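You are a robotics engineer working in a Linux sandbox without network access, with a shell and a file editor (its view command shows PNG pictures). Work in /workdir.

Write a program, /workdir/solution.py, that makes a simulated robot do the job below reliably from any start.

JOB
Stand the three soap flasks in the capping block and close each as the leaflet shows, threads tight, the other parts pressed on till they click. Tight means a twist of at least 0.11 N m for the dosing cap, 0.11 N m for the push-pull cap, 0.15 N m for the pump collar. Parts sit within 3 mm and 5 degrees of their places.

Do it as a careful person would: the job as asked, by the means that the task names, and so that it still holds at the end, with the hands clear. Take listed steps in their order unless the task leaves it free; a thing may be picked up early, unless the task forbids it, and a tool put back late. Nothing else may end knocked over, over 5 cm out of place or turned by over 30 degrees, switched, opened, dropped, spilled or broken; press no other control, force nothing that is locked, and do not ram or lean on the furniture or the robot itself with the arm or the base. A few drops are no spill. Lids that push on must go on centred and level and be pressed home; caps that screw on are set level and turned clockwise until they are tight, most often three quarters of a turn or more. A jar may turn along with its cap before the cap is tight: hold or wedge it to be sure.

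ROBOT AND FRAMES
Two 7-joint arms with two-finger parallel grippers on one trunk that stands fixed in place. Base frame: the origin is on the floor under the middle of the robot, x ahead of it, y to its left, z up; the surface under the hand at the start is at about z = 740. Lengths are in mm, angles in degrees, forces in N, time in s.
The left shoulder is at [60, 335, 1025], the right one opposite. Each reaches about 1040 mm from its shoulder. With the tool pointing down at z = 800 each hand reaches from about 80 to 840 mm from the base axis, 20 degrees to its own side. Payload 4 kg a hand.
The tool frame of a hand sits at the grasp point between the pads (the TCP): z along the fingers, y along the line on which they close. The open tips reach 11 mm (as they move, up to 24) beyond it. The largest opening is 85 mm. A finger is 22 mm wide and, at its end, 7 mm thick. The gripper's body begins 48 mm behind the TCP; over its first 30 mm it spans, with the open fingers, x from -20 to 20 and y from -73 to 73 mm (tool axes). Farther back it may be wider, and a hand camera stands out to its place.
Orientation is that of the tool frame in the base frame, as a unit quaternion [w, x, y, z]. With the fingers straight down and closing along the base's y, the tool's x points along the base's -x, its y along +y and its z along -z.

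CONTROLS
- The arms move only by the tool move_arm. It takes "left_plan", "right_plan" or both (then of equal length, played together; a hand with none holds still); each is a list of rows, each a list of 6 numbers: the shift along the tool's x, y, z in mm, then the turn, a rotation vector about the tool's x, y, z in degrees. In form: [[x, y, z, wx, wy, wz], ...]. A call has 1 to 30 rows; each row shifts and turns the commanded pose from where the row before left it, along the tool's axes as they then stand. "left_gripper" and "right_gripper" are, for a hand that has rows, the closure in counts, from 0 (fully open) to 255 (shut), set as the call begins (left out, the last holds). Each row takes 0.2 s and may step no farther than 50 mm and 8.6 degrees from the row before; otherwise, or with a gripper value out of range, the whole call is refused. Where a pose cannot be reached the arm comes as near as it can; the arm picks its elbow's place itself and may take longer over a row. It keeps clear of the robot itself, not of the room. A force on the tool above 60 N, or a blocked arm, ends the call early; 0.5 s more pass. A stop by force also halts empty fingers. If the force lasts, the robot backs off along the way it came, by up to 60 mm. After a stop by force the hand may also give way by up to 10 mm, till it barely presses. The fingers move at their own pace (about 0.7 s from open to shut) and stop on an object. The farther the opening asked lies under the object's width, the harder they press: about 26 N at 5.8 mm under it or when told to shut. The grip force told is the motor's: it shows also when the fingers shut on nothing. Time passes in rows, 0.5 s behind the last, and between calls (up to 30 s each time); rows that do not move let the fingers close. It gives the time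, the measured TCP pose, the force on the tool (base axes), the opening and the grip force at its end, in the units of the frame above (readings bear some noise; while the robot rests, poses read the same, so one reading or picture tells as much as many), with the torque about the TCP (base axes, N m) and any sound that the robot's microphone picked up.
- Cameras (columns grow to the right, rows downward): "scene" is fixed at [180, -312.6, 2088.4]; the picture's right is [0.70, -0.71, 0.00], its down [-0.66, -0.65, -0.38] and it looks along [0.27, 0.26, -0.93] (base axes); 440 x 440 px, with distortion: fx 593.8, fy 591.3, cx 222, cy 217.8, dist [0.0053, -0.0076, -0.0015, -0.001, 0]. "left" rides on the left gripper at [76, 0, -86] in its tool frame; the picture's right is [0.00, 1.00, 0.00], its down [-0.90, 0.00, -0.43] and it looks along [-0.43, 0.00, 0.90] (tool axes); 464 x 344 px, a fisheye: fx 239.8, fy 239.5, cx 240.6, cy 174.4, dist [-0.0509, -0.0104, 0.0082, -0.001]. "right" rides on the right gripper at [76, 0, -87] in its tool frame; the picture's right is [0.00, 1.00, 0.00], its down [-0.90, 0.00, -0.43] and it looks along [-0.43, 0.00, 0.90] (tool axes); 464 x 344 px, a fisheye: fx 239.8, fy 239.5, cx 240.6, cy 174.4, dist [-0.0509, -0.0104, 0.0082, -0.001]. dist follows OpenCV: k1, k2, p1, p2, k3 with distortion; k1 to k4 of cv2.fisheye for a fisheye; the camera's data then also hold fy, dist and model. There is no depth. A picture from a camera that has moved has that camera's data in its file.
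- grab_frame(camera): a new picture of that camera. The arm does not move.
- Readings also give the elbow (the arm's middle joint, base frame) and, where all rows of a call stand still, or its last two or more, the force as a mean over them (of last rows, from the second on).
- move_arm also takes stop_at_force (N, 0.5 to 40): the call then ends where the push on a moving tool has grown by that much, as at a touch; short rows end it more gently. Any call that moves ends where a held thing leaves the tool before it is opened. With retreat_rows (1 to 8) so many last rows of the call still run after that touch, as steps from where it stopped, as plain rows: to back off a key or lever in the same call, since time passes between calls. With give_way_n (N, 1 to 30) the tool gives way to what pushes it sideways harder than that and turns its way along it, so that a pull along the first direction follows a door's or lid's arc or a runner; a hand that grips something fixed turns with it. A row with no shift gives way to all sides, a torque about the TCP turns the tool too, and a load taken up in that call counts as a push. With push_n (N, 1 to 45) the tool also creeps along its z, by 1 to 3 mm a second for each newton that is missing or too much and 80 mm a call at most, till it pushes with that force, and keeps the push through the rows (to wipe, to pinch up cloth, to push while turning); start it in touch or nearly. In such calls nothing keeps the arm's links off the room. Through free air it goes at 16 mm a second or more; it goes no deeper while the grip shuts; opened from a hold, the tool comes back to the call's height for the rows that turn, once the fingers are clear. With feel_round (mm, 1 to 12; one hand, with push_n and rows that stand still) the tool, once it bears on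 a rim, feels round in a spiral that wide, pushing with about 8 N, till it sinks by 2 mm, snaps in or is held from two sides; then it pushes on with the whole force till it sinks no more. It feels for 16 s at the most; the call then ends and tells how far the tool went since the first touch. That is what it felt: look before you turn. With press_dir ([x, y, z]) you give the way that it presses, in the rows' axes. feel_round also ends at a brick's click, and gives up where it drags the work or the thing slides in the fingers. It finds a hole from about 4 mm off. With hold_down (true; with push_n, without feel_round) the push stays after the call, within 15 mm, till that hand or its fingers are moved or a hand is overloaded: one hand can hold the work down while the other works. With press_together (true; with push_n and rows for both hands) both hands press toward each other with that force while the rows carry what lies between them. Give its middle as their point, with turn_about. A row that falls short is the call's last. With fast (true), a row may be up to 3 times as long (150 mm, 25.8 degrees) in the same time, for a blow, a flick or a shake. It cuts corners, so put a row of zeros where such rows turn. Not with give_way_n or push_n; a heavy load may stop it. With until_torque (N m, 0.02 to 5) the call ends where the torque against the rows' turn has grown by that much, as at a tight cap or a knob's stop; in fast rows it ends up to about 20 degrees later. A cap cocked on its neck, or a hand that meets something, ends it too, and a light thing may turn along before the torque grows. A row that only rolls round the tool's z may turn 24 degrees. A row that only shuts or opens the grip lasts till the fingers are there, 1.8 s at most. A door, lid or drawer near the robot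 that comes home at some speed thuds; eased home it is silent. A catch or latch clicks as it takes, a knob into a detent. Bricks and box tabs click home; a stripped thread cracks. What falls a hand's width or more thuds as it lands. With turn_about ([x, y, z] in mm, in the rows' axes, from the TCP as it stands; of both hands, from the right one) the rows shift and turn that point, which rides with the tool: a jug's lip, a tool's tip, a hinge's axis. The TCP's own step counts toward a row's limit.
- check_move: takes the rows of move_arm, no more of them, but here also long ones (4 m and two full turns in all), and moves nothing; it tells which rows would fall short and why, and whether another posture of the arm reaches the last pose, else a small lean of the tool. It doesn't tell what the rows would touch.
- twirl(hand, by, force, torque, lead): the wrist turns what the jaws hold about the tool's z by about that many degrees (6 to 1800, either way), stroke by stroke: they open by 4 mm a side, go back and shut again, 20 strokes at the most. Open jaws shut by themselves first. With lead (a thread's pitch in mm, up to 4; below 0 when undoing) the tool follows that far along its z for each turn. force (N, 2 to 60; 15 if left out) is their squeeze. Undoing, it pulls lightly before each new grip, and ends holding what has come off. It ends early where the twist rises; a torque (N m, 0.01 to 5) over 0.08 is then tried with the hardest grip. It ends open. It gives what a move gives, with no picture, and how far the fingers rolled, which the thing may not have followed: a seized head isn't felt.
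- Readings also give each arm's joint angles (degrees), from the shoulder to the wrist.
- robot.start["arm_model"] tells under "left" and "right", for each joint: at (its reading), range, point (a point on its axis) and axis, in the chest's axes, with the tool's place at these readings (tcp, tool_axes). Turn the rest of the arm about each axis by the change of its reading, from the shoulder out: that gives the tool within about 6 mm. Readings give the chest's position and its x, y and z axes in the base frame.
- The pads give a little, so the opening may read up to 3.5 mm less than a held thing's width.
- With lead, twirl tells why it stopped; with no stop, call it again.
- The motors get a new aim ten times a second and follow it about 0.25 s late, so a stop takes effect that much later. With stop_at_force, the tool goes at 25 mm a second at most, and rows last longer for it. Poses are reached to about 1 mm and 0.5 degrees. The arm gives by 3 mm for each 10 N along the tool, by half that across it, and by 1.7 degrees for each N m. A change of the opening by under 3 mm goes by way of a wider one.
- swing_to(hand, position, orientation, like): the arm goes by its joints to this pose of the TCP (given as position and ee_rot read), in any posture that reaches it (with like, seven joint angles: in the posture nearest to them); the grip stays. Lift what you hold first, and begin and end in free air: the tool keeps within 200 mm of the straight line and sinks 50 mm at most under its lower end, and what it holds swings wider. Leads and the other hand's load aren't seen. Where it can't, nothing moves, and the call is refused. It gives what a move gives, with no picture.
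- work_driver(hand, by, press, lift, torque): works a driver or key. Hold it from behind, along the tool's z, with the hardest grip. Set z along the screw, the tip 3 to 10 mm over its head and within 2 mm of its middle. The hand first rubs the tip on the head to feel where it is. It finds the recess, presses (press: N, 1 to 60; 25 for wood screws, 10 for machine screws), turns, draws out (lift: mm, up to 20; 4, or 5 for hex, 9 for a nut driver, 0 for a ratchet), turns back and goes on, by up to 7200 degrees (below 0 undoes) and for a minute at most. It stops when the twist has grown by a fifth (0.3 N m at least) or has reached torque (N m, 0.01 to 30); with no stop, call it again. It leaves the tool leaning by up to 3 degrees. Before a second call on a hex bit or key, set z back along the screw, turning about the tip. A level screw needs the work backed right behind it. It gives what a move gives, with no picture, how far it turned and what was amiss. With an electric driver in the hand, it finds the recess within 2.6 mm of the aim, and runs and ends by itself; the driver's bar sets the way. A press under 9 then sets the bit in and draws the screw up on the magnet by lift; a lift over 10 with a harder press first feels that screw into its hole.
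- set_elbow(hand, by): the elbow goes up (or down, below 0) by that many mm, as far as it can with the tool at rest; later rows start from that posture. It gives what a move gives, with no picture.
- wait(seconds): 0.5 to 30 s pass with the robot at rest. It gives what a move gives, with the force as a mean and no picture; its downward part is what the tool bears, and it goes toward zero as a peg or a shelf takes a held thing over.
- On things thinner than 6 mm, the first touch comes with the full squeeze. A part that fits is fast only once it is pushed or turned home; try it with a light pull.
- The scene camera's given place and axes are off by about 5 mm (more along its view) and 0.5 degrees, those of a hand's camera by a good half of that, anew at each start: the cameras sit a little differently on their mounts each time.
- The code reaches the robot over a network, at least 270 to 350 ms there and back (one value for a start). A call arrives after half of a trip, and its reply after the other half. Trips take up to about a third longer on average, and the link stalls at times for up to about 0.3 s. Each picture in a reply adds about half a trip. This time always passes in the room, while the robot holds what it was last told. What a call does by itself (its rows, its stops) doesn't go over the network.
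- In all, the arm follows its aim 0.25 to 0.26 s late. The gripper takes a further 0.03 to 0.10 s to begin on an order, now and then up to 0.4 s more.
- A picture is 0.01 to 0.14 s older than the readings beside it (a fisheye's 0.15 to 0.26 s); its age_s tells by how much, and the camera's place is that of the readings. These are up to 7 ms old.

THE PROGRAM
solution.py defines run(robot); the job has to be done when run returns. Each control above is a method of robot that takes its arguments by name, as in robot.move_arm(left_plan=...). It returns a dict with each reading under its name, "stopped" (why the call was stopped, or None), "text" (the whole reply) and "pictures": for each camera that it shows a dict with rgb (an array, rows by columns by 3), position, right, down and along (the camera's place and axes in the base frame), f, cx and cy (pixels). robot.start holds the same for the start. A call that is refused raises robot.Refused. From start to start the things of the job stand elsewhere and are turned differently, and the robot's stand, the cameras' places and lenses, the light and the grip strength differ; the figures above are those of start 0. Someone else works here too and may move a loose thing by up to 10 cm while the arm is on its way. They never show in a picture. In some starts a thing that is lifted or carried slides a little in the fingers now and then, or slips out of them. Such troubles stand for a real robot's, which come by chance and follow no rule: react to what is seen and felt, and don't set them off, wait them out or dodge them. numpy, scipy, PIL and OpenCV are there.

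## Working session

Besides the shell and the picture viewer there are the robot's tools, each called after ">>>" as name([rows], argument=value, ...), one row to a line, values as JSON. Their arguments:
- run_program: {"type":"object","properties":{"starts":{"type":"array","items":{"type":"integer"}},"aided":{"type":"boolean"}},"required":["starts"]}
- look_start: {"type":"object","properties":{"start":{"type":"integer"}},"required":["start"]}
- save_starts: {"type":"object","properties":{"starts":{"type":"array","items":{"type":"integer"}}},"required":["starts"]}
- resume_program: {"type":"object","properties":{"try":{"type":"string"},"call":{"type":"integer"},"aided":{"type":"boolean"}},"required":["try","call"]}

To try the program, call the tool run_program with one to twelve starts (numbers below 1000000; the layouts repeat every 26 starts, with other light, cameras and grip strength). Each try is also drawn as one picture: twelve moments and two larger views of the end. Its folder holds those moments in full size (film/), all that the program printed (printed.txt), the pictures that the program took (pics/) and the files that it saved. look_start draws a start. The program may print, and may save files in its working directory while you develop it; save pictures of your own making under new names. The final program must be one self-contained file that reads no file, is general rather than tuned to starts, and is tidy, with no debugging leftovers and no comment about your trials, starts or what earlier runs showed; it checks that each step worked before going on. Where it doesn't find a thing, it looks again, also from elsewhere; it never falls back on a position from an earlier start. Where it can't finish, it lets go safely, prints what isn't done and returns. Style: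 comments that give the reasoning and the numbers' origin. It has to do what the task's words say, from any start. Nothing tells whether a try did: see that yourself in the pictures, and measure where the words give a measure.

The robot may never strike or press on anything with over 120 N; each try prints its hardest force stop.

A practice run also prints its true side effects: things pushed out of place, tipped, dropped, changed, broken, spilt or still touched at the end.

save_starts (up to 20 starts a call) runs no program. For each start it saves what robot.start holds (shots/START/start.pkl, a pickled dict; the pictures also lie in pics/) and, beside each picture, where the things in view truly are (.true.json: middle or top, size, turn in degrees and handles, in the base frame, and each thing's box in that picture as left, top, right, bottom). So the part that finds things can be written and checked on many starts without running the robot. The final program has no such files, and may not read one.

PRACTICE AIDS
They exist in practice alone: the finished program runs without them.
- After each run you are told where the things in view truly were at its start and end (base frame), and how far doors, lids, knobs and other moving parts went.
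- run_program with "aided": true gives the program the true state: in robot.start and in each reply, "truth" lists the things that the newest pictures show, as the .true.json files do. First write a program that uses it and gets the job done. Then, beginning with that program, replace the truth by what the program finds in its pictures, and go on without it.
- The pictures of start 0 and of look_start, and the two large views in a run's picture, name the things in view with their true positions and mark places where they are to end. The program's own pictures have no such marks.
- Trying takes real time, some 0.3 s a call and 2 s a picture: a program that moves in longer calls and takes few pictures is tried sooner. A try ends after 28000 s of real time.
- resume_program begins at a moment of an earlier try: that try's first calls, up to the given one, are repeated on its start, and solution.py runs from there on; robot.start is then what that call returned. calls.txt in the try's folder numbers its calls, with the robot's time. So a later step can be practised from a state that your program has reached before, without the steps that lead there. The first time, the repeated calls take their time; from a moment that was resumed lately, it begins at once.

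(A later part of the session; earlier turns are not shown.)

```bash
cd /workdir; cat src/e_arm.py
```

```text
# ---------------------------------------------------------------- the arms

class Trouble(Exception):
    """A step did not go as planned."""

    weight = 1  # how much of the patience for that step this uses up


class Impasse(Trouble):
    """A step cannot even be begun; trying again is less likely to help."""

    weight = 3


def surface(low, high, spacing):
    """Points spread over the faces of a box."""
    grid = np.meshgrid(*[np.linspace(a, b, int(np.ceil((b - a) / spacing)) + 1) for a, b in zip(low, high)])
    X = np.stack(grid, -1).reshape(-1, 3)
    return X[box_distance(X, low, high) > -0.01]


# Motor, linkage, connector, camera and sensor module in the tool frame, from the task and from pictures.
PALM = np.vstack([rings(*[(z, 38) for z in range(-165, -84, 16)])] + [surface(low, high, 12) for low, high in (
    ((-20, -73, -85), (20, 73, -45)), ((-55, -20, -123), (-38, 20, -85)),
    ((38, -16, -118), (98, 16, -85)), ((35, -47, -175), (80, 47, -135)))])
UPPER_ARM, FOREARM, HAND = 420.8, 314.4, 309.7  # shoulder to elbow to wrist to TCP, from the arm model
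FARTHEST = 720  # shoulder to wrist; this leaves the elbow bent by 23 degrees, clear of the stretched pose
TRUNK = 220  # the wrist stays this far ahead of the trunk's axis
MIDDLE = 50  # the robot's stand varies, so the middle of the bench is taken to lie at this y
NEAREST_WALL = 500  # taken for the side walls till the block is found: the robot stands up to 100 mm off the middle
SAG = 12  # how far a held thing may have slid down in the fingers unnoticed
CAMERA = np.array([76.0, 0.0, -86.0])
STILL = [0.0] * 6


@lru_cache(None)
def finger_points(opening):
    return np.vstack([surface(low, high, 5.5) for low, high in finger_boxes(opening)])


def euler(R):
    """The angles about z, y and z that make up R."""
    return np.degrees([np.arctan2(R[1, 2], R[0, 2]), np.arccos(np.clip(R[2, 2], -1, 1)), np.arctan2(R[2, 1], -R[2, 0])])


def hand_for(held, thing):
    """Pose of the hand that puts the held thing, given in the tool frame, where `thing` is."""
    R = thing.R @ held.R.T
    return thing.p - R @ held.p, R


class Posture:
    def __init__(self, q, elbow, p, R):
        self.q, self.elbow, self.p, self.R = q, elbow, p, R
        self.wrist = p - HAND * R[:, 2]

    def spheres(self, opening, held=None):
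        """Centres and radii that cover the forearm, the hand and what it holds."""
        links = np.vstack([np.linspace(self.elbow, self.wrist, 7), np.linspace(self.wrist, self.p - 170 * self.R[:, 2], 4)])
        parts = [(finger_points(round(opening)), 0), (PALM, 6)]  # the palm's boxes are rough, hence their margin
        if held is not None:
            low, high = held.shape.bounds
            X = held.at(surface(low * [1, 1, 0], high, 12))
            parts += [(X, 0), (X - SAG * self.R[2], 0)]
        return (np.vstack([X @ self.R.T + self.p for X, _ in parts] + [links]),
                np.concatenate([np.full(len(X), radius) for X, radius in parts + [(links, 58)]]))


class Arm:
    """One arm: its kinematics, its readings, its moves and its camera."""

    def __init__(self, robot, name):
        self.robot, self.name, self.side = robot, name, 1 if name == 'left' else -1
        model, chest = robot.start['arm_model'][name], np.array(robot.start['chest position'])
        self.zero, self.limits = np.array(model['at']), np.array(model['range'])
        self.pivots, self.axes = chest + model['point'], unit(np.array(model['axis']))
        self.tcp, self.tool_axes = chest + model['tcp'], np.array(model['tool_axes']).T
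        self.shoulder = np.r_[self.pivots[0, :2], self.pivots[1, 2]]
        self.park = np.array([400.0, MIDDLE + 400 * self.side, 1070.0])  # beside the work, over the leaflet's height
        self.camera = None
        self.held = None  # the thing between the fingers, in the tool frame
        self.parked = False
        self.clicked = False  # whether a catch was heard to take since this was last reset
        self.shunned = []  # joint angles at which, or on the way to which, something went wrong
        self.read(robot.start)
        self.aim = self.p, self.R  # the commanded pose, from which rows count

    def chain(self, q):
        """Tool pose, and a point on each joint's axis and that axis, at the joint angles q."""
        R, shift, points, axes = EYE, np.zeros(3), [], []
        for pivot, axis, angle in zip(self.pivots, self.axes, q - self.zero):
            points.append(R @ pivot + shift)
            axes.append(R @ axis)
            R = R @ turn(axis * angle)
            shift = points[-1] - R @ pivot
        return R @ self.tcp + shift, R @ self.tool_axes, np.array(points), np.array(axes)

    def posture_at(self, q):
        p, R, points, _ = self.chain(q)
        return Posture(q, points[3], p, R)

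    def posture_for(self, p, R, wall=NEAREST_WALL):
        """An elbow-up posture that reaches the pose, or None. wall: how far out the wall on this arm's side is."""
        wrist = p - HAND * R[:, 2]
        line = wrist - self.shoulder
        span = np.linalg.norm(line)
        if not 280 < span < FARTHEST or wrist[0] < TRUNK:
            return None
        line /= span
        bend = np.degrees(np.arccos((span ** 2 - UPPER_ARM ** 2 - FOREARM ** 2) / (2 * UPPER_ARM * FOREARM)))
        rise = np.arccos((span ** 2 + UPPER_ARM ** 2 - FOREARM ** 2) / (2 * span * UPPER_ARM))
        up = unit(UP - line[2] * line)
        for swivel in (10, 25, -5, 40, -20):
            out = turn(line * self.side * swivel) @ up
            upper, hinge = np.cos(rise) * line + np.sin(rise) * out, np.cross(out, line)
            elbow, frame = self.shoulder + UPPER_ARM * upper, np.array([np.cross(hinge, upper), hinge, upper]).T
            q = np.r_[euler(frame), bend, euler((frame @ turn([0, bend, 0])).T @ R * [-1, -1, 1])]
            q *= [-self.side, 1, self.side, 1, self.side, 1, self.side]
            if abs(q[4]) > 100:  # the wrist bends the other way instead of twisting so far
                q[4:] = wrap(q[4:] * [1, -1, 1] + [180, 0, 180])
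            # Shoulder and wrist stay well off their straight poses, where the joints next to them would spin.
            if (self.side * elbow[1] < wall - 90 and q[1] > 6 and abs(q[5]) > 15 and abs(q[2]) < 100
                    and np.all(q > self.limits[:, 0] + 6) and np.all(q < self.limits[:, 1] - 6)):
                return Posture(q, elbow, p, R)
        return None

    def exact(self, posture):
        """The joint angles corrected for the small offsets between the links, which posture_for leaves out."""
        q = posture.q
        for _ in range(3):
            p, R, points, axes = self.chain(q)
            J = np.vstack([np.cross(axes, p - points).T, HAND * axes.T])
            error = np.r_[posture.p - p, HAND * np.radians(turn_vector(posture.R @ R.T))]
            q = q + np.degrees(J.T @ np.linalg.solve(J @ J.T + 4 * np.eye(6), error))
        return q

    def read(self, reply):
        self.p, self.q, self.force, self.torque = (
            np.array(reply[f'{self.name}_{key}'], float) for key in ('position', 'joint angles', 'contact_force', 'wrist_torque'))
        self.R = Rotation.from_quat(np.roll(reply[f'{self.name}_ee_rot'], -1)).as_matrix()
        self.opening = reply[f'{self.name}_gripper_width']
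        self.stopped = reply['stopped']
        self.clicked |= 'snap' in str(reply.get('heard', ''))

    def call(self, control, **arguments):
        """Every move goes through here, so that a held thing is missed as soon as it slips."""
        opening = self.opening
        self.read(getattr(self.robot, control)(**arguments))
        self.parked = False
        if self.stopped:
            self.aim = self.p, self.R
        if self.held is None:
            return
        # The thinnest thing is gripped at 14 mm, so fingers that are nearly shut are empty.
        if self.opening < 3 or 'left the tool' in str(self.stopped):
            name, self.held = self.held.name, None
            raise Trouble(f'the {name} slipped out of the fingers')
        if abs(self.opening - opening) > 3:
            # Assume the worst, that it hangs by its very top.
            slide = self.load().top - (self.p + tip_reach(self.opening) * self.R[:, 2])[2]
            self.held = self.held.moved(self.held.p - max(slide - 4, 0) * self.R[2])
            raise Trouble(f'the {self.held.name} slid so far that the fingers hold it by another part')

    def swing(self, posture, halvings=2):
        """Go by the joints; this ends more exactly than rows do. A refused swing is tried in two halves."""
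        aim, self.aim, q = self.aim, (posture.p, posture.R), self.exact(posture)
        try:
            self.call('swing_to', hand=self.name, position=posture.p.tolist(), like=q.tolist(),
                      orientation=np.roll(Rotation.from_matrix(posture.R).as_quat(), 1).tolist())
        except self.robot.Refused as refusal:
            self.aim = aim
            if not halvings:
                raise Trouble(f'the robot refused a swing ({refusal})')
            self.swing(self.posture_at((self.q + q) / 2), halvings - 1)
            self.swing(posture, halvings - 1)
        if self.stopped or np.linalg.norm(self.force) > 15:
            self.aim = self.p, self.R
            raise Trouble('the hand has run into something')

    def follow(self, poses, **options):
        """Go through the poses, one row each. Tells whether a guard ended the move early."""
        for first in range(0, len(poses), 30):
            rows = []
            for p, R in poses[first:first + 30]:
                rows.append(np.r_[(p - self.aim[0]) @ self.aim[1], turn_vector(self.aim[1].T @ R)].tolist())
                self.aim = p, R
            self.call('move_arm', **{f'{self.name}_plan': rows}, **options)
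            if self.stopped:
                return True
        return False

    def slide(self, *points, step=20.0, **options):
        """Go straight from point to point without turning."""
        poses = [self.aim]
        for p in points:
            count = int(np.linalg.norm(p - poses[-1][0]) / step) + 1
            poses += [(x, self.aim[1]) for x in np.linspace(poses[-1][0], p, count + 1)[1:]]
        return self.follow(poses[1:], **options)

    def rise(self, height):
        self.slide(self.aim[0] + UP * height)

    def set_opening(self, opening):
        counts = np.interp(opening, [0, 18, 31.9, 58.4, 85], [255, 200, 160, 80, 0])  # measured on the gripper
        self.call('move_arm', **{f'{self.name}_plan': [STILL], f'{self.name}_gripper': int(round(counts))})

    def bear_down(self, depth, force):
        """Go down by up to that depth, till the force has grown by that much; the harder the push, the slower.

        It is all one call of at most 30 rows, since the growth counts from the start of a call.
        """
        return self.slide(self.aim[0] - UP * depth, step=max(2 if force < 10 else 1.2, depth / 29), stop_at_force=force)

    def release(self, opening):
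        self.held = None
        self.set_opening(opening)

    def load(self):
        """The held thing in the base frame."""
        return self.held.moved(self.p + self.R @ self.held.p, self.R @ self.held.R)

    def look(self):
        picture = self.robot.grab_frame(camera=self.name)['pictures'][self.name]
        self.camera = self.camera or Camera(picture)
        return View(self.camera, picture, self.p, self.R, self.opening)
```

```bash
cd /workdir; cat src/f_plan.py
```

```text
# ---------------------------------------------------------------- planning

# Width between the pads, and the band of heights over the thing's base that has this width.
GRIPS = {'insert': (15.5, 11, 27), 'dosing cap': (36, 0, 38), 'push-pull cap': (30.5, 0, 17), 'nozzle': (18, 0, 17),
         'dust cover': (28, 0, 27), 'pump': (14, 87, 102), 'collar': (32.5, 0, 17), 'pump head': (26, 12, 24),
         **{name: (34, 56, 85) for name in FLASKS}}  # a flask gripped lower would meet the palm with its neck
LEANS = (0, 12, 24, 36, 46, 56, 72, 90, 108, 130)  # between the fingers and the thing's axis
LIFTS = {'pump': 100}  # its dip tube has to leave the holder
SAFE = 20  # clearance wanted on the way through the air


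def spins(name):
    """The turns about its axis that leave a thing looking the same."""
    return (0, 180) if name in FLASKS else (0,) if name == 'pump head' else range(0, 360, 15)


def too_flat(fingers, thing):
    """Whether a hand with its fingers this way leans too far: beyond 58 degrees, its connector meets the bench."""
    return -fingers[2] < np.cos(np.radians(58 if thing.p[2] < TABLE + 100 else 75))


def holds(thing):
    """The ways to grip the thing, as (turn about its axis, width, lower and upper end of the band)."""
    width, low, high = GRIPS[thing.name]
    if thing.name in FLASKS:
        return (0, width, low, high), (90, 52, low, high)
    if thing.name == 'pump head' and thing.tilt > 45:  # its spout is in the way at the disc, so by the stem
        return [(side, 14.6, 0, 14) for side in (73, 107, 253, 287)]
    if thing.name == 'pump head':  # the spout has to pass between the fingers
        return [(angle + end, width, low, high) for angle in (0, -25, 25, -50, 50) for end in (0, 180)]
    if thing.name == 'insert' and thing.tilt > 100:  # its spout is too near the bench, so by the flange
        return (0, 26, 3, 17),
    return (0, width, low, high),


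def grasp(name, hold, lean, rests):
    """The thing in the tool frame, gripped so that the pads cover as much of the band as they can.

    rests: pairs of a pose of the thing and the height that the fingers have to stay over there.
    """
    side, width, low, high = hold
    R, reach = tool(side, lean), UP * tip_reach(width)
    out, height = (axis.ravel() for axis in np.mgrid[-26:26.1, low - 10:high + 12])
    tips = np.outer(out, yawed(side)[:, 0]) + np.outer(height, UP)
    fingers = (np.vstack([corners(*box) for box in finger_boxes(width)]) - reach) @ R.T
    allowed = np.ones(len(tips), bool)
    for thing, floor in rests:
        allowed &= thing.at(tips)[:, 2] + (fingers @ thing.R[2]).min() >= floor
    if low > 10:  # a flange lies under the band
        allowed &= height + (corners((-11, 0, -14), (11, 0, 0)) @ R[2]).min() >= low + 1.5
    if name == 'pump head':
        # The spout, and the rim of the disc if that is not what is gripped, are 3 mm thick about these lines.
        lines = np.vstack([np.linspace([10, 0, 19.5], [32, 0, 19.5], 8)] + [rings((19.5, 9.5))] * (low == 0))
        lines = (lines - tips[:, None]) @ R + reach
        allowed &= np.min([box_distance(lines, *box).min(1) for box in finger_boxes(width)], 0) > 4
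    band = (np.outer(np.arange(low + 0.5, high), UP) - tips[:, None]) @ R
    covered = (np.abs(band[..., 0]) < 10) & (band[..., 2] < 0) & (band[..., 2] > -36)
    length = covered.sum(1)
    off_middle = np.abs(np.sum(band[..., 0] * covered, 1)) / np.maximum(length, 1)
    score = np.where(allowed & (length >= 4), np.minimum(length, 26) - 0.3 * off_middle + 0.02 * height, 0)
    best = np.argmax(score)
    if score[best] <= 0:
        return None, 0
    return Thing(name, reach - tips[best] @ R, R.T), length[best]


def headroom(held, thing):
    """How far the hand has to rise from its grasp till the fingertips are 25 mm over the thing."""
    p, R = hand_for(held, thing)
    return thing.top + 25 - (p[2] + 23 * R[2, 2] - 11 * abs(R[2, 0]))


class Choice:
    """A posture for gripping a thing, with the opening that there is room for and the posture above it."""

    def __init__(self, cost, thing, posture, above, opening):
        self.cost, self.thing, self.posture, self.above, self.opening = cost, thing, posture, above, opening


class Plan:
    def __init__(self, cost, arm, held, width, pick, place):
        self.cost, self.arm, self.held, self.width, self.pick, self.place = cost, arm, held, width, pick, place


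class Planner:
    def __init__(self, scene, arms):
        self.scene, self.arms = scene, arms

    def posture(self, arm, p, R):
        # Each arm leaves the far side of the bench to the other, which is parked there.
        posture = arm.posture_for(p, R, SIDE_WALL + arm.side * self.scene['block'].p[1])
        if posture and arm.side * (p[1] - MIDDLE) > -250 and np.hypot(*(posture.wrist - self.other(arm).park)[:2]) > 200:
            return posture
        return None

    def other(self, arm):
        return self.arms[arm is self.arms[0]]

    def room(self, posture, opening, skip=(), held=None):
        return self.scene.gap(*posture.spheres(opening, held), skip)

    def finger_room(self, posture, *openings):
        """The least room that the empty hand has while it goes from one opening to another."""
        return min(self.room(posture, opening) for opening in np.linspace(*openings, 4))

    def strain(self, arm, posture, roll):
        """Cost of a posture: a stretched arm, a twisted or back-bent wrist, the last joint's roll to it, and mishaps there."""
        stretch, q = np.linalg.norm(posture.wrist - arm.shoulder) - 660, posture.q
        mishaps = sum(np.abs(q - shunned).max() < 20 for shunned in arm.shunned)
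        return 0.08 * max(stretch, 0) + 0.02 * abs(q[4]) + 3 * (q[5] < 0) + 0.015 * abs(q[6] - roll) + 6 * mishaps

    def choose(self, arm, held, width, options, roll, lift):
        """The best way to have the hand on the thing in one of its poses, given as (cost, thing).

        With a width of 0 the fingers stay shut.
        """
        reachable = []
        for cost, thing in options:
            p, R = hand_for(held, thing)
            if too_flat(R[:, 2], thing) or abs(R[2, 1]) > 0.28:  # one finger may be lower than the other by 16 degrees
                continue
            posture = self.posture(arm, p, R)
            above = posture and self.posture(arm, p + UP * max(headroom(held, thing), lift), R)
            if above and abs(above.q[6] - posture.q[6]) < 90:
                reachable.append((cost + self.strain(arm, above, roll) + 15 * abs(R[2, 1]), thing, posture, above))
        best = None
        for cost, thing, posture, above in sorted(reachable, key=lambda option: option[0]):
            if best and cost >= best.cost:
                break
            for gap, extra in ((7, 0), (3.5, 4), (2, 10)) if width else ((0, 0),):  # gap between each pad and the thing
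                room = self.room(posture, width + 2 * gap, [thing.name])
                total = cost + extra + 2 * max(8 - room, 0)
                if room > 1 and (not best or total < best.cost):
                    best = Choice(total, thing, posture, above, width + 2 * gap)
        return best

    def transfer(self, thing, goals, lift, rock=0):
        """The best grasp that takes the thing to one of the goals, given as (cost, thing), or None.

        rock: by how much the pads may be askew to the thing, which they then tip as they close.
        """
        name, best = thing.name, None
        level = 0 if thing.tilt < 3 or len(spins(name)) < 3 else heading(thing.R[2])  # makes the closing line level
        starts = [(0, thing.moved(R=thing.R @ yawed(level + spin))) for spin in spins(name)]
        if rock:
            starts = [(0, start.nudged(np.r_[0, 0, 0, start.R[:, 0] * angle])) for _, start in starts for angle in (rock, -rock)]
        for lean, sign, hold, higher in product(LEANS, (1, -1), holds(thing), (0, 7)):
            side, width = hold[:2]
            slant = max(abs(goals[0][1].tilt - lean), abs(thing.tilt - lean))
            cost = 0.2 * slant + 2 * (sign < 0) + higher + 0.05 * abs(wrap(2 * side))
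            if (best and cost >= best.cost) or (lean == 0 and sign < 0):
                continue
            # The start and the goal in which the hand points down most steeply set the depth of the grasp.
            along = tool(side, sign * lean)[:, 2]
            start, goal = (min(options, key=lambda option: option[1].R[2] @ along)[1] for options in (starts, goals))
            if too_flat(start.R @ along, start) or too_flat(goal.R @ along, goal):
                continue
            margin = 3.5 if thing.tilt < 3 else 2
            # On its seat, the pump head stands 13 mm over the collar.
            base = goal.bottom - 13 * (name == 'pump head' and goal.bottom > TABLE + 50)
            held, length = grasp(name, hold, sign * lean, [(start, thing.bottom + margin + higher), (goal, base + margin)])
            if held is None:
                continue
            cost += 0.5 * max(12 - length, 0)
            for arm in self.arms:
                pick = self.choose(arm, held, width, starts, arm.q[6], LIFTS.get(name, 0))
                place = pick and self.choose(arm, held, width, goals, pick.posture.q[6], lift)
                if place:
                    total = cost + pick.cost + place.cost + 2 * arm.parked
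                    if not best or total < best.cost:
                        best = Plan(total, arm, held, width, pick, place)
        return best

    def to_seat(self, thing):
        """The plan that takes the thing straight to its seat. One that lies or leans is stood up first, if that can be done."""
        seat = self.scene.seat(thing.name)
        if thing.tilt < 4 or thing.name in ('pump', 'pump head'):
            goals = [(0, seat.moved(R=seat.R @ yawed(spin))) for spin in spins(thing.name)]
            if thing.name == 'pump head' and thing.tilt > 4:  # it may go on askew and be turned there
                goals = [(0.05 * abs(spin), seat.moved(R=seat.R @ yawed(spin))) for spin in range(-180, 180, 20)]
            return self.transfer(thing, goals, self.scene.entry(thing.name) + 30)
        return None

    def aside(self, thing):
        """The plan that stands the thing in a free place, or else lays it there so that it can be stood up."""
        stand, lie = self.stand_goals(thing), self.lie_goals(thing)
        if thing.name == 'pump':
            return self.transfer(thing, lie, 30) if thing.tilt > 30 else None
        if thing.tilt < 30:
            return self.transfer(thing, stand, 30) or self.transfer(thing, stand, 30, rock=14)
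        if 100 < thing.tilt < 135:
            # The hand cannot turn it all the way, but from 20 degrees off, half of what would topple it, it rights itself.
            stand = [(cost, goal.moved(R=goal.R @ turn([0, off, 0])).resting(TABLE)) for cost, goal in stand for off in (20, -20)]
        return self.transfer(thing, stand, 30) or self.transfer(thing, lie, 30)

    def touch(self, thing, off_middle=np.zeros(3)):
        """The plan that sets the shut fingertips on the thing's top."""
        plans = []
        top = thing.middle + off_middle + UP * (thing.shape.girth if 45 < thing.tilt < 135 else thing.shape.height / 2)
        poses = [(0, Thing(thing.name, top - UP * thing.shape.height, yawed(yaw))) for yaw in range(0, 360, 15)]
        for lean, arm in product((0, 12, -12, 24, -24, 36, 46), self.arms):
            R = tool(0, lean)
            edge = np.array([-11 * np.sign(round(R[2, 0], 3)), 0, tip_reach(0)])  # the tips' lowest edge
            held = Thing(thing.name, edge - thing.shape.height * R[2], R.T)
            choice = self.choose(arm, held, 0, poses, arm.q[6], 0)
            if choice:
                plans.append(Plan(choice.cost + 0.3 * abs(lean) + 4 * arm.parked, arm, held, 0, choice, None))
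        if not plans:
            raise Impasse(f'there is no room to touch the {thing.name}')
        return min(plans, key=lambda plan: plan.cost)

    def way_out(self, thing):
        """The shift over its floor, 40 mm at most, that gives the fingers the most room on two sides of the thing."""
        others, floor, width = self.scene.screens(thing), self.scene.floor(thing.middle), 2 * thing.shape.girth + 6
        body = thing.at(thing.shape.points[::3])
        body[:, 2] = np.maximum(body[:, 2], floor + 5)
        fingers = np.vstack([surface(*box, 11) for box in finger_boxes(width)]) - UP * tip_reach(width)
        hands = np.array([fingers @ (self.scene['block'].R @ tool(yaw)).T for yaw in range(0, 180, 15)])
        hands += np.r_[thing.middle[:2], floor + 4]

        def distance(X):
            return np.min([other.distance(X) for other in others] + [self.scene.wall_distance(X)], 0)

        options, least = [], min(distance(body).min(), 1) - 0.5
        for angle in range(0, 360, 15):
            for length in range(2, 41):
                shift = yawed(angle) @ [length, 0, 0]
                if distance(body + shift).min() < least or self.scene.floor(thing.middle + 1.2 * shift) != floor:
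                    break
                # Beyond 700 mm from a shoulder, the arm can no longer lean the hand as it likes.
                far = min(np.hypot(*(thing.middle + shift - arm.shoulder)[:2]) for arm in self.arms) - 700
                options.append((0.1 * length + 0.3 * max(far, 0) - min(distance(hands + shift).min(1).max(), 10), shift))
        if not options:
            raise Impasse(f'the {thing.name} is stuck where it cannot be gripped')
        return min(options, key=lambda option: option[0])[1]

    def hemmed_in(self):
        """Rehearse the steps; returns the first part near the block that would be hard to grip when its turn comes."""
        future = Planner(self.scene.copy(), self.arms)
        for name in ORDER:
            if name in self.scene.mounted:
                continue
            if name in PARTS and self.scene['block'].distance(self.scene[name].middle) < 120:
                plan = future.to_seat(self.scene[name])
                if not plan or plan.pick.cost + 0.2 * angle_between(plan.pick.posture.R[:, 2], -UP) > 14:
                    return name
            future.scene.things[name] = future.scene.seat(name)
            future.scene.mounted.append(name)
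        return None

    def arcs(self, arm, held, width, cap):
        """Turns of the hand about the cap's axis, 8 degrees apart and clockwise, each with the number that may follow."""
        postures, stack = [], self.scene.stack(cap)
        for i in range(45):
            p, R = hand_for(held, cap.moved(R=yawed(-8 * i) @ cap.R))
            posture = self.posture(arm, p + UP * headroom(held, cap), R) and self.posture(arm, p, R)
            postures.append(posture if posture and self.room(posture, width + 12, stack) > 4 else None)
        counts = []
        for first in range(45):
            run = list(takewhile(bool, postures[first:] + postures[:first]))
            steps = [abs(b.q[6] - a.q[6]) < 40 for a, b in zip(run, run[1:])]  # the last joint cannot pass its end
            counts.append(len(list(takewhile(bool, steps))))
        return postures, counts

    def strokes(self, cap):
        """The arm, the grasp and the first posture for the longest strokes on a cap, and their rows."""
        width, options = GRIPS[cap.name][0], []
        for lean, arm in product((0, 12, 24, 36), self.arms):
            held, _ = grasp(cap.name, (0, *GRIPS[cap.name]), lean, [(cap, cap.p[2] + 3.5)])
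            postures, counts = self.arcs(arm, held, width, cap)
            first = int(np.argmax(counts))
            rows = min(counts[first] - 3, 24)  # three rows are kept back for the last tightening
            if rows >= 3:
                first = (first + (counts[first] - 3 - rows) // 2) % 45
                options.append((100 / rows + 0.15 * lean + 2 * arm.parked, arm, held, postures[first], rows))
        if not options:
            raise Impasse(f'there is no room to turn the {cap.name}')
        return min(options, key=lambda option: option[0])[1:]

    def free_spots(self, thing, count=3):
        """Places on the bench within easy reach of both arms, with room for the fingers all round."""
        grid = np.array([[x, y, TABLE + 8] for x in range(400, 561, 20) for y in range(-140, 221, 20)], float)
        room = np.min([other.distance(grid) for other in self.scene.others(thing.name)], 0)
        need = 45 + thing.shape.height / 2
        cost = np.maximum(need - room, 0) + 0.03 * np.linalg.norm(grid - thing.p, axis=1) + 0.04 * np.abs(grid[:, 0] - 470)
        spots = []
        for _ in range(count):
            best = np.argmin(cost)
            spots.append((0.3 * cost[best], np.r_[grid[best, :2], TABLE]))
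            cost[np.linalg.norm(grid - grid[best], axis=1) < 70] = np.inf
        return spots

    def stand_goals(self, thing):
        if thing.name == 'pump':  # it stands only in its holder
            return [(0, thing.moved(self.scene['tube'].p + 3 * UP, yawed(yaw))) for yaw in range(0, 360, 20)]
        # A pump head is best stood with its spout to the robot, as it is to end.
        return [(cost + 0.05 * abs(yaw - 180) * (thing.name == 'pump head'), thing.moved(p, yawed(yaw)))
                for cost, p in self.free_spots(thing) for yaw in range(0, 360, 20)]

    def lie_goals(self, thing):
        """Lying with its top to the robot, from where a hand that leans back can stand it up."""
        attitudes = LYING[thing.name] if thing.name == 'pump head' else [(90, LYING[thing.name][0][1] + end) for end in (0, 180)]
        poses = [(cost + 0.1 * abs(yaw - 180), p, yawed(yaw) @ turn([0, tilt, 0]) @ yawed(roll))
                 for cost, p in self.free_spots(thing) for yaw in range(140, 221, 20) for tilt, roll in attitudes]
        return [(cost, thing.moved(p - R[:, 2] * thing.shape.height / 2, R).resting(TABLE)) for cost, p, R in poses]

    def viewpoint(self, target, direction, distance):
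        """An arm and a posture that see the target from about this direction, above the fingers in the picture."""
        options = []
        for arm, yaw, lean in product(self.arms, range(0, 360, 15), (-40, -25, -10, 5, 25, 45)):
            R = tool(yaw, lean)
            sight = R @ unit(np.array([-0.2, 0, 1]))
            posture = self.posture(arm, target - distance * sight - R @ CAMERA, R)
            if posture:
                cost = 0.4 * angle_between(-sight, direction) + self.strain(arm, posture, arm.q[6]) + 6 * arm.parked
                options.append((cost, arm, posture, sight))
        for _, arm, posture, sight in sorted(options, key=lambda option: option[0]):
            line = target - np.outer(np.arange(35, distance, 8), sight)
            screens = [thing for thing in self.scene.others() if thing.distance(target) > 10]
            if self.finger_room(posture, 0, 85) > SAFE and all(thing.distance(line).min() > 0 for thing in screens):
                return arm, posture
        raise Trouble('there is no place to look from')

    def swing_room(self, arm, start, end):
        """By how much a swing between two sets of joint angles keeps the clearance that it should."""
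        count = int(np.max(np.abs(end - start) * [3, 3, 2, 2, 1.5, 1.5, 0.7]) / 6) + 2  # steps of about 20 mm
        postures = [arm.posture_at(q) for q in np.linspace(start, end, count)]
        skip = [arm.held.name] if arm.held else []
        rooms = [self.room(posture, arm.opening, skip, arm.held) for posture in postures]
        if arm.held and arm.held.name in FLASKS:  # an open flask must not tip on the way
            tilts = [angle_between(posture.R @ arm.held.R[:, 2], UP) for posture in postures]
            if max(tilts) > max(tilts[0], tilts[-1]) + 15:
                return -5
        # Close to its ends a swing cannot have more room than they have.
        steps = np.arange(count)
        return np.min(rooms - np.minimum(SAFE, np.minimum(rooms[0] + 2 * steps, rooms[-1] + 2 * steps[::-1]) - 2))

    def raised(self, arm, p, R, height):
        """The pose lifted to that height, and drawn towards the shoulder as far as the arm needs."""
        inward = unit((arm.shoulder - p) * [1, 1, 0])
        postures = (self.posture(arm, np.r_[p[:2], height] + back * inward, R) for back in (0, 25, 50, 100, 150))
        return next(filter(None, postures), None) if height > p[2] + 10 else None

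    def route(self, arm, goal):
        """Postures that lead to the goal clear of everything: as low as may be, so that nothing can fall far."""
        known = {}

        def room(start, end):
            if (start, end) not in known:
                known[start, end] = self.swing_room(arm, arm.exact(start) if start else arm.q, arm.exact(end))
            return known[start, end]

        def routes():
            yield [goal]
            for height in range(860, 1150, 40):
                up, over = self.raised(arm, arm.p, arm.R, height), self.raised(arm, goal.p, goal.R, height)
                yield from ([*vias, goal] for vias in ([up], [over], [up, over]) if all(vias))
            # Where a wall is in the way of the wrist's turn, the hand turns over the middle of the bench. The
            # shoulder alone lifts it at both ends, since the wrist might flip on the way straight up.
            for lift, y in product((12, 24), (150, 0)):
                up, over = (arm.posture_at(q - lift * np.eye(7)[1]) for q in (arm.q, arm.exact(goal)))
                turns = [self.posture(arm, np.array([500, MIDDLE + y * arm.side, 1020]), R) for R in (arm.R, goal.R)]
                for vias in (turns[:1], turns[1:], turns):
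                    yield [up, *filter(None, vias), over, goal]

        best = -12, None  # a route with less than half of the wanted clearance will not do
        for route in routes():
            least = 0
            for start, end in zip([None] + route, route):
                least = min(least, room(start, end))
                if least <= best[0]:
                    break
            if least >= 0:
                return route
            best = max(best, (least, route), key=lambda option: option[0])
        if best[1] is None:
            raise Trouble('there is no clear way for the arm')
        return best[1]
```

```bash
cd /workdir; sed -n 1,270p src/g_job.py
```

```text
# ---------------------------------------------------------------- the job

PRESSED = ('insert', 'nozzle', 'dust cover', 'pump head')
TIGHT = {'dosing cap': 0.11, 'push-pull cap': 0.11, 'collar': 0.15}  # from the task
LEAD = 4.0  # pitch of the threads
PLAY = 5.5  # a flask turns along by this much, to the walls of its pocket; turning back as far centres it again
# Sideways offsets to try in turn where a thing meets a rim; a part goes on from about 2 mm off.
PROBES = [np.zeros(3)] + [yawed(a) @ [r, 0, 0] for r, first in ((1.6, 0), (3.0, 45)) for a in range(first, 360, 90)]
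# Poses as (TCP, yaw, lean) from which the cameras see the whole bench from all sides, above the leaflet's top.
SURVEY = {'left': [((560, 250, 1050), 0, -15), ((640, 200, 1060), 90, 0), ((620, 280, 1070), 180, 0), ((630, 290, 1060), 270, 0)],
          'right': [((570, -290, 1050), 0, -12), ((660, -230, 1060), 270, 0), ((620, -130, 1070), 180, 0), ((630, -130, 1060), 90, 0)]}
ELSEWHERE = ((0, 0), (-110, 70), (10, -110))  # shifts of those poses, ahead and outward, for a further look
PATIENCE = 10  # mishaps in one step after which the job is given up


class Job:
    def __init__(self, robot):
        self.arms = [Arm(robot, 'left'), Arm(robot, 'right')]
        self.scene = Scene()
        self.planner = Planner(self.scene, self.arms)
        self.done = []  # names of the steps that are finished and checked
        self.handled = None  # name of the thing that a hand last reached for
        self.heading_for = None  # the arm that last set out for a posture, and that posture
        self.unsure = []  # names of the things that need a closer look
        self.missed = {}  # name -> the place where a hand last did not see the thing
        self.turned = 0.0  # how far the cap that is being screwed on has been turned

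    # ---- moving

    def reach(self, arm, p, R):
        posture = self.planner.posture(arm, p, R)
        if posture is None:
            raise Trouble('a place is out of reach')
        return posture

    def park_posture(self, arm):
        postures = (arm.posture_for(arm.park, tool(yaw)) for yaw in range(0, 360, 15))
        return min(filter(None, postures), key=lambda posture: abs(posture.q[6] - arm.q[6]))

    def park(self, arm):
        if not arm.parked:
            for via in self.planner.route(arm, self.park_posture(arm)):
                arm.swing(via)
            arm.parked = True

    def travel(self, arm, posture, opening=None):
        """Take the hand to the posture, with the other one out of the way. An empty hand may be given an opening."""
        self.park(self.planner.other(arm))
        if opening is not None and abs(arm.opening - opening) > 1.5:
            for _ in range(4):
                if self.planner.finger_room(arm.posture_at(arm.q), arm.opening, opening) > 8:
                    break
                arm.rise(30)
            arm.set_opening(opening)
        self.heading_for = arm, posture
        for via in self.planner.route(arm, posture):
            arm.swing(via)

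    # ---- looking

    def overview(self, ahead, outward):
        """Pictures of the whole bench by both hands."""
        views = []
        for arm in self.arms:
            postures = [arm.posture_for(np.add(p, [ahead, outward * arm.side, 0.0]), tool(yaw, lean))
                        for p, yaw, lean in SURVEY[arm.name]]
            arm.set_opening(85)
            own = []
            for posture in sorted(filter(None, postures), key=lambda posture: -posture.q[6] * np.sign(arm.q[6])):
                arm.swing(posture)
                own.append(arm.look())
            arm.swing(self.park_posture(arm))
            arm.parked = True
            if not self.scene.things:
                balance(arm.camera, own)
            views += own
        return views

    def survey(self):
        """Find everything, from more places if anything is missing."""
        for arm in self.arms:
            arm.rise(max(1050 - arm.p[2], 1))
        views = []
        for shift in ELSEWHERE:
            views += self.overview(*shift)
            self.scene.survey(views)
            missing = [thing.name for thing in self.scene.others('leaflet', *ON_BOARD) if thing.match < FOUND]
            if not missing:
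                break
        else:
            raise Impasse(f'nowhere to be seen: {", ".join(missing)}')
        self.unsure = [name for name in ORDER if self.scene.doubtful(self.scene[name])]

    def search(self):
        """Look over the bench again after something was not as expected."""
        for arm in self.arms:
            self.park(arm)
        views = []
        for shift in ELSEWHERE:
            views += self.overview(*shift)
            moved = self.scene.refresh(views, self.handled)
            for name in moved:
                thing = self.scene[name]
                # A cup that has been dropped may stand on its head, which only a close look tells.
                if thing.match > 0.15 and (name in CUPS or self.scene.doubtful(thing) or self.scene.over_seat(name)):
                    self.examine(name)
            missing = [name for name in moved if self.scene[name].match < FOUND]
            if not missing:
                return
        raise Impasse(f'nowhere to be seen: {", ".join(missing)}')

    def close_ups(self, thing, directions):
        views = []
        for direction in directions:
            arm, posture = self.planner.viewpoint(thing.middle, direction, 180 + thing.shape.height)
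            self.travel(arm, posture, 85)
            views.append(arm.look())
        return views

    def examine(self, name):
        """Look at a thing from above and from three sides; if it lies, two of them are its ends."""
        thing = self.scene[name]
        first = heading(thing.R[:, 2]) if 45 < thing.tilt < 135 else 90
        sides = sorted((first, first + 180, first + 90 * np.sign(wrap(first))), key=lambda angle: angle % 360)
        self.scene.refine(name, self.close_ups(thing, [yawed(angle) @ [1, 0, 0.8] for angle in sides] + [UP]))

    # ---- picking and placing

    def sight(self, plan):
        """Bring the hand over the thing and look. Returns its pose, turned about its axis as the plan has it."""
        arm, pick, name = plan.arm, plan.pick, plan.held.name
        self.handled = name
        self.travel(arm, pick.above, pick.opening)
        view = arm.look()
        was, now = self.scene[name], self.scene.track(name, [view])
        for thing in self.scene.vanished(view) + [was] * (now is None):
            # A thing that a search has found again where it was missed merely does not show from here.
            if np.linalg.norm(thing.middle - self.missed.get(thing.name, 0)) > 4:
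                self.missed[thing.name] = thing.middle
                raise Trouble(f'the {thing.name} is not where it was')
        now = now or was
        # One view is less exact than a survey, but more exact than the place where a hand let go.
        trust = 0.8 if name in self.scene.set_down else 0.4
        return pick.thing.nudged(trust * np.r_[now.middle - was.middle, turn_vector(now.R @ was.R.T)])

    def take_hold(self, arm, held, width, thing):
        """From above, go down round the thing and grip it."""
        p, R = hand_for(held, thing)
        clear = headroom(held, thing)
        arm.swing(self.reach(arm, p + UP * (clear - 15), R))
        if arm.slide(p, step=4, stop_at_force=5):
            arm.rise(clear)
            raise Trouble(f'the fingers met something on the way down to the {thing.name}')
        self.grip(arm, held, width)

    def pick(self, plan):
        thing = self.sight(plan)
        self.take_hold(plan.arm, plan.held, plan.width, thing)
        plan.arm.rise(max(headroom(plan.held, thing), LIFTS.get(thing.name, 0)))

    def grip(self, arm, held, width):
        off = (arm.aim[0] - arm.p) @ arm.R * [1, 0, 1]  # the pads centre it between them, but not along them
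        arm.set_opening(0)
        if abs(arm.opening - width) > 3.5:  # the pads give by that much at most, says the task
            reading = arm.opening
            arm.release(max(width, reading) + 8)
            arm.rise(60)
            raise Trouble(f'the fingers closed to {reading:.0f} mm, which is not the {held.name}')
        arm.held = held.moved(held.p + off)

    def let_go(self, arm, opening):
        held, thing = arm.held, arm.load()
        self.scene[thing.name] = thing
        arm.release(opening)
        if thing.name == 'pump head':  # its disc may overhang the fingers
            arm.slide(arm.aim[0] - 20 * arm.R[:, 2])
        arm.rise(headroom(held, thing))

    def set_down(self, arm, place):
        """Put the held thing on the bench, or the pump into its holder, by touch."""
        thing = place.thing
        height = 30 + (LIFTS.get(thing.name, 0) if thing.tilt < 30 else 0)
        p, R = hand_for(arm.held, thing)
        self.travel(arm, self.reach(arm, p + UP * height, R))
        if not arm.bear_down(height + 12, 4):  # it has slid less far than was assumed
            arm.bear_down(thing.top - thing.bottom, 4)
        arm.held = arm.held.moved(arm.held.p + (thing.p - arm.load().p)[2] * arm.R[2])
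        self.let_go(arm, place.opening)
        self.scene[thing.name] = thing
        self.scene.set_down.add(thing.name)

    def put_down(self, arm):
        """Set what the hand holds on a free place, as it is gripped."""
        load, planner = arm.load(), self.planner
        # Where the fingers would be too near the bench, the thing has to drop the last few millimetres.
        for drop, goals in product((0, 8), (planner.stand_goals(load), planner.lie_goals(load))):
            goals = [(cost, goal.moved(goal.p + drop * UP)) for cost, goal in goals]
            place = planner.choose(arm, arm.held, max(arm.opening, GRIPS[load.name][0]), goals, arm.q[6], 30)
            if place:
                return self.set_down(arm, place)
        raise Trouble(f'there is no place to set the {load.name} down')

    def put_aside(self, name):
        """Take the thing to a free place, standing if that can be done. Tells False if it cannot be gripped."""
        plan, tilt = self.planner.aside(self.scene[name]), self.scene[name].tilt
        if plan:
            self.pick(plan)
            self.set_down(plan.arm, plan.place)
            if tilt > 4:  # it was turned in the air, so it may have toppled
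                self.examine(name)
        return bool(plan)

    def fingertips_on(self, thing, depth, off_middle=np.zeros(3)):
        """Touch the thing's top, which may lie lower by that depth, with the shut fingers. Returns the arm and the height felt."""
        plan = self.planner.touch(thing, off_middle)
        arm, touch = plan.arm, plan.pick.posture
        self.travel(arm, plan.pick.above, 0)
        arm.swing(self.reach(arm, touch.p + UP * 14, touch.R))
        if not arm.bear_down(22 + depth, 3):
            arm.rise(35)
            raise Trouble(f'the fingertips do not feel the {thing.name}')
        return arm, plan.pick.thing.top + arm.p[2] - touch.p[2]

    def drag(self, name):
        """Draw a thing that cannot be gripped to where it has more room."""
        thing = self.scene[name]
        shift, self.handled = self.planner.way_out(thing), name
        arm, _ = self.fingertips_on(thing, 0, unit(shift) * 0.3 * thing.shape.girth)
        arm.slide(arm.aim[0] + shift, step=1.5, push_n=5, press_dir=(-UP @ arm.aim[1]).tolist())
        arm.aim = arm.p, arm.R
        arm.rise(45)
        self.scene[name] = thing.moved(thing.p + shift)
        self.examine(name)

    def make_room(self, name):
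        """Change something so that the thing, or its seat, can be got at."""
        thing, seat = self.scene[name], self.scene.seat(name)
        # A thing that stands free already gains nothing by being moved, so then its seat is what is hemmed in.
        free = thing.tilt < 4 and any(np.linalg.norm(p - thing.p) < 15 for _, p in self.planner.free_spots(thing))
        if not free and self.put_aside(name):
            return
        spot = (seat if free else thing).middle
        for other in sorted(self.scene.loose(), key=lambda other: other.distance(spot)):
            if other.name != name and other.distance(spot) < (120 if other.name in FLASKS else 50) and self.put_aside(other.name):
                return
        self.drag(name)

    def fetch(self, name):
        """Get the thing into a hand, in a grasp that suits its seat; it is set down and gripped anew as needed."""
        for _ in range(8):
            plan = self.planner.to_seat(self.scene[name])
            if plan:
                self.pick(plan)
                return plan
            self.make_room(name)
        raise Impasse(f'the {name} could not be gripped as it has to be')

    def clear_block(self):
        """Parts that the flasks would hem in, once they stand in the block, are moved away while there is room."""
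        for _ in range(10):
            name = self.planner.hemmed_in()
            if name is None:
                return
            self.make_room(name)

    def set_on(self, arm, seat):
        """Lower the held thing on to its seat by touch, trying a little to each side where it meets a rim."""
        name, entry = seat.name, self.scene.entry(seat.name)
        miss, rest = (entry, 0) if name in FLASKS else np.subtract(SEATS[name][1:3], SEATS[name][3])
```

```bash
cd /workdir; sed -n 270,530p src/g_job.py
```

```text
        miss, rest = (entry, 0) if name in FLASKS else np.subtract(SEATS[name][1:3], SEATS[name][3])
        p, R = hand_for(arm.held, seat)
        self.travel(arm, self.reach(arm, p + UP * (entry + 30), R))
        # A flask can slide far before the fingers lose it; its bottom then arrives that much earlier.
        hover, inside = (entry + 25, entry - 5) if name in FLASKS else (entry + SAG, (miss + rest) / 2)

        def height():
            return arm.p[2] - p[2]

        for probe in PROBES:
            arm.swing(self.reach(arm, p + probe + UP * hover, R))
            # A light touch does not tip the thing in the fingers. At each stop the hand gives way sideways,
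            # so going on from there follows a lead-in. Nozzle and head rest too near their miss for a touch to tell.
            for _ in range(5 if miss - rest > 5 else 0):
                before = height()
                arm.bear_down(before - rest + 8, 6 if name in FLASKS else 4)
                if arm.clicked or height() < rest + 3 or height() > before - 1:
                    break
            if name in PRESSED and not arm.clicked and (height() < inside or miss - rest <= 5):
                # The fingers hold about 15 N along the pads; the arm gives by 12 mm under that.
                arm.bear_down(height() + 12, 14)
            if arm.clicked or height() < min(inside, miss - 5.5):
                return
            arm.rise(hover - height())
        raise Trouble(f'the {name} would not go on')

    def press_home(self, name):
        """Press a part that sits on its seat with the fingertips, which can push harder than they can hold."""
        seat, (_, miss, rest, home) = self.scene.seat(name), SEATS[name]
        part = self.scene[name] = Thing(name, seat.p + UP * (miss - home), yawed(heading(self.scene[name].R[:, 0])))
        arm, top = self.fingertips_on(part, miss - home)
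        spot, level = arm.p, top - seat.top < rest - home + 6
        # The arm gives by up to 1 mm for each newton, partly sideways, so each stage takes back the last one's drift.
        for _ in range(12 if level else 0):
            if arm.slide(arm.aim[0] + (spot - arm.p) * [1, 1, 0] - UP * 4, step=2.5) or arm.clicked or arm.force[2] > 36:
                break
        arm.slide(spot + UP * 25)
        if level and not arm.clicked:  # it may have been home already; if it is not, it stands 3 mm proud or more
            arm, top = self.fingertips_on(part, miss - home)
            arm.rise(25)
            arm.clicked = abs(top - seat.top) < 1.5
        if not arm.clicked:
            raise Trouble(f'the {name} does not click')
        return arm

    # ---- turning

    def twist(self, arm, angle, step, still=0, **options):
        """Turn the held thing clockwise about its axis, following a thread down; returns the angle turned."""
        axis, (p, R), before = arm.load().p, arm.aim, arm.R
        angles = np.linspace(0, angle, int(np.ceil(abs(angle) / step)) + 1)[1:]
        poses = [(axis + yawed(-a) @ (p - axis) - UP * LEAD * a / 360, yawed(-a) @ R) for a in angles]
        arm.follow(poses + poses[-1:] * still, **options)
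        return angle / 2 + float(wrap(heading(before[:, 1]) - heading(arm.R[:, 1]) - angle / 2))

    def resistance(self, arm):
        """The torque that the held thing puts up against a clockwise turn about its axis."""
        return arm.torque[2] + np.cross(arm.p - arm.load().p, arm.force)[2] / 1000

    def tighten(self, arm, name):
        """Turn on in small steps with the torque read at rest. Tells whether it rose well over the limit."""
        torques = [0, 0]
        for _ in range(10):
            self.turned += self.twist(arm, 2, 1, still=2)
            torques.append(self.resistance(arm))
            if torques[-1] > 2 * TIGHT[name] or min(torques[-3:]) > 1.25 * TIGHT[name]:
                return True
        return False

    def regrip(self, last, cap, arm, held, start):
        """Grip the cap at the start of a stroke. `last` is the arm that has just let go of it, if any."""
        width, p_start = GRIPS[cap.name][0], cap.p - start.R @ held.p
        if arm is last and abs(arm.R[2, 2] - start.R[2, 2]) < 0.01:
            back = (heading(start.R[:, 1]) - heading(arm.R[:, 1]) + 20) % 360 - 20
            (p, R), angles = arm.aim, np.linspace(0, back, int(abs(back) / 8) + 2)[1:]
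            arm.follow([(cap.p + yawed(a) @ (p - cap.p), yawed(a) @ R) for a in angles])
            arm.swing(self.reach(arm, p_start, start.R))
            self.grip(arm, held, width)
        else:
            if last:
                last.rise(headroom(held, cap))
            self.travel(arm, self.reach(arm, p_start + UP * headroom(held, cap), start.R), width + 12)
            self.take_hold(arm, held, width, cap.moved(R=start.R @ held.R))

    def screw(self, arm, name):
        """Screw the cap down, stroke by stroke. `arm` is the one that holds it on its thread, if any."""
        width, home = GRIPS[name][0], self.scene.seat(name).p[2]
        rest = home + SEATS[name][2] - SEATS[name][3]
        rows = min(self.planner.arcs(arm, arm.held, width, arm.load())[1][0] - 3, 24) if arm else 0
        strokes = None
        while self.turned < 800:  # the threads are one and a half turns long
            if rows > 0:
                before = self.turned
                self.turned += self.twist(arm, 8 * rows, 8, until_torque=0.15)
                if arm.stopped and self.tighten(arm, name):
                    self.twist(arm, -PLAY, 2, still=1)
                    if self.turned < 270:  # the task's three quarters of a turn
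                        self.turned += self.twist(arm, before - self.turned - 15, 8)
                        if self.turned < 0:  # turned back off the thread, so it lifts off
                            self.scene.mounted.remove(name)
                        raise Trouble(f'the {name} binds before it is down')
                    return self.let_go(arm, width + 12)
            cap = arm.load() if arm else self.scene[name]
            cap = self.scene[name] = Thing(name, np.r_[cap.p[:2], max(rest - LEAD * self.turned / 360, home)])
            if arm:
                arm.release(width + 12)
            strokes = strokes or self.planner.strokes(cap)
            self.regrip(arm, cap, *strokes[:3])
            arm, rows = strokes[0], strokes[3]
        self.scene.mounted.remove(name)  # it has missed the thread, so it lifts off
        raise Trouble(f'the {name} does not get tight')

    def aim_spout(self, arm):
        """Turn the pump head, which is free on its stem, till its spout points as the leaflet shows."""
        name = 'pump head'
        for _ in range(4):
            head = self.confirm(arm, name)
            error = float(wrap(heading(head.R[:, 0]) - heading(self.scene.seat(name).R[:, 0])))
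            if abs(error) < 2.5:  # half of what the task allows
                return
            head = self.scene[name] = self.scene[name].moved(R=head.R)
            angle, play = np.clip(error, -60, 60), PLAY * np.sign(error)
            plan = self.planner.transfer(head, [(0, head.nudged(np.r_[0, 0, 0, 0, 0, -angle - play]))], 0)
            if plan is None:
                break
            arm = plan.arm
            self.travel(arm, plan.pick.above, plan.pick.opening)
            self.take_hold(arm, plan.held, plan.width, head)
            self.twist(arm, angle + play, 3)
            self.twist(arm, -play, 2, still=1)
            self.let_go(arm, plan.pick.opening)
        raise Trouble('the spout does not point the right way')

    # ---- the steps

    def confirm(self, arm, name):
        """The thing as it is seen on its seat, from where the hand is or else from above and from the front."""
        for close in (False, True) if arm else (True,):
            thing = self.scene[name]
            views = self.close_ups(thing, [UP, yawed(180) @ [1, 0, 1]]) if close else [arm.look()]
            self.scene[name] = self.scene.aimed(views, thing)
            seen = self.scene.track(name, views)
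            if seen:
                return seen
        self.scene.mounted.remove(name)
        raise Trouble(f'the {name} is not seen on its seat')

    @property
    def clicked(self):
        return any(arm.clicked for arm in self.arms)

    def begin_anew(self):
        self.turned = 0.0
        for arm in self.arms:
            arm.clicked = False

    def mount(self, name):
        """One step of the leaflet. After a mishap it goes on from whatever state the thing is in."""
        arm, scene = None, self.scene
        if name not in scene.mounted:
            if not scene.on_seat(name):
                self.begin_anew()
                if name in FLASKS:
                    self.clear_block()
                plan = self.fetch(name)
                arm = plan.arm
                self.set_on(arm, plan.place.thing)
            scene.mounted.append(name)
        if name in TIGHT:
            self.screw(arm, name)
        elif arm:
            self.let_go(arm, plan.place.opening)
        if name in PRESSED and not self.clicked:
            arm = self.press_home(name)
        scene[name] = scene[name].moved(np.r_[scene[name].p[:2], scene.seat(name).p[2]])
        if name == 'pump head':
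            self.aim_spout(arm)
        elif name not in TIGHT:  # for a cap, the torque and the number of turns are the proof
            self.confirm(arm, name)

    def free_hands(self):
        """Take the hands up out of whatever they are at, and empty them."""
        for arm in self.arms:
            if arm.held and (arm.clicked or arm.held.name in self.scene.mounted):
                self.let_go(arm, arm.opening + 12)
            elif arm.held:
                arm.rise(max(self.scene.top_under(arm.load()) - arm.load().bottom, 0) + SAG + 5)
                self.put_down(arm)
            elif not arm.parked and arm.p[2] < 950:  # higher than that it is clear of the closed flasks
                arm.rise(30)

    def recover(self, name):
        if self.heading_for:
            arm, posture = self.heading_for
            arm.shunned.append(posture.q)
        self.free_hands()
        if name in self.scene.mounted:
            self.examine(name)
            part = self.scene[name]
            # A part that sits askew or has not clicked is taken off, to be set on afresh.
            if part.match < SEEN or part.tilt > 4 or (name in PRESSED and not self.clicked):
                self.scene.mounted.remove(name)
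                if part.match > SEEN and self.put_aside(name):
                    return
        self.search()

    def step(self, name):
        """Mount the thing, and after each mishap put things right and try again. Tells whether it is done."""
        self.begin_anew()
        patience = PATIENCE
        while patience > 0:
            try:
                if patience < PATIENCE:
                    self.recover(name)
                while self.unsure:
                    self.examine(self.unsure.pop())
                self.mount(name)
                return True
            except Trouble as trouble:
                print(f'{name}: {trouble}')
                patience -= trouble.weight
        return False

    def do(self):
        self.survey()
        for name in takewhile(self.step, ORDER):
            self.done.append(name)

    def withdraw(self):
        """Leave nothing in the fingers and take the hands clear."""
        try:
            self.free_hands()
        except Trouble:
            for arm in self.arms:
                if arm.held:  # lower it on to whatever is under it
                    arm.bear_down(arm.load().bottom - TABLE + 10, 4)
                    self.let_go(arm, arm.opening + 12)
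        if self.scene.things:  # before that, the hands are still up where they look from
            for arm in self.arms:
                self.park(arm)


def run(robot):
    job = Job(robot)
    for stage in (job.do, job.withdraw):
        try:
            stage()
        except (Trouble, robot.Refused) as trouble:
            print(trouble)
    undone = [name for name in ORDER if name not in job.done]
    print(f'Not done: {", ".join(undone)}.' if undone else 'The three flasks stand in the block and are closed.')
```

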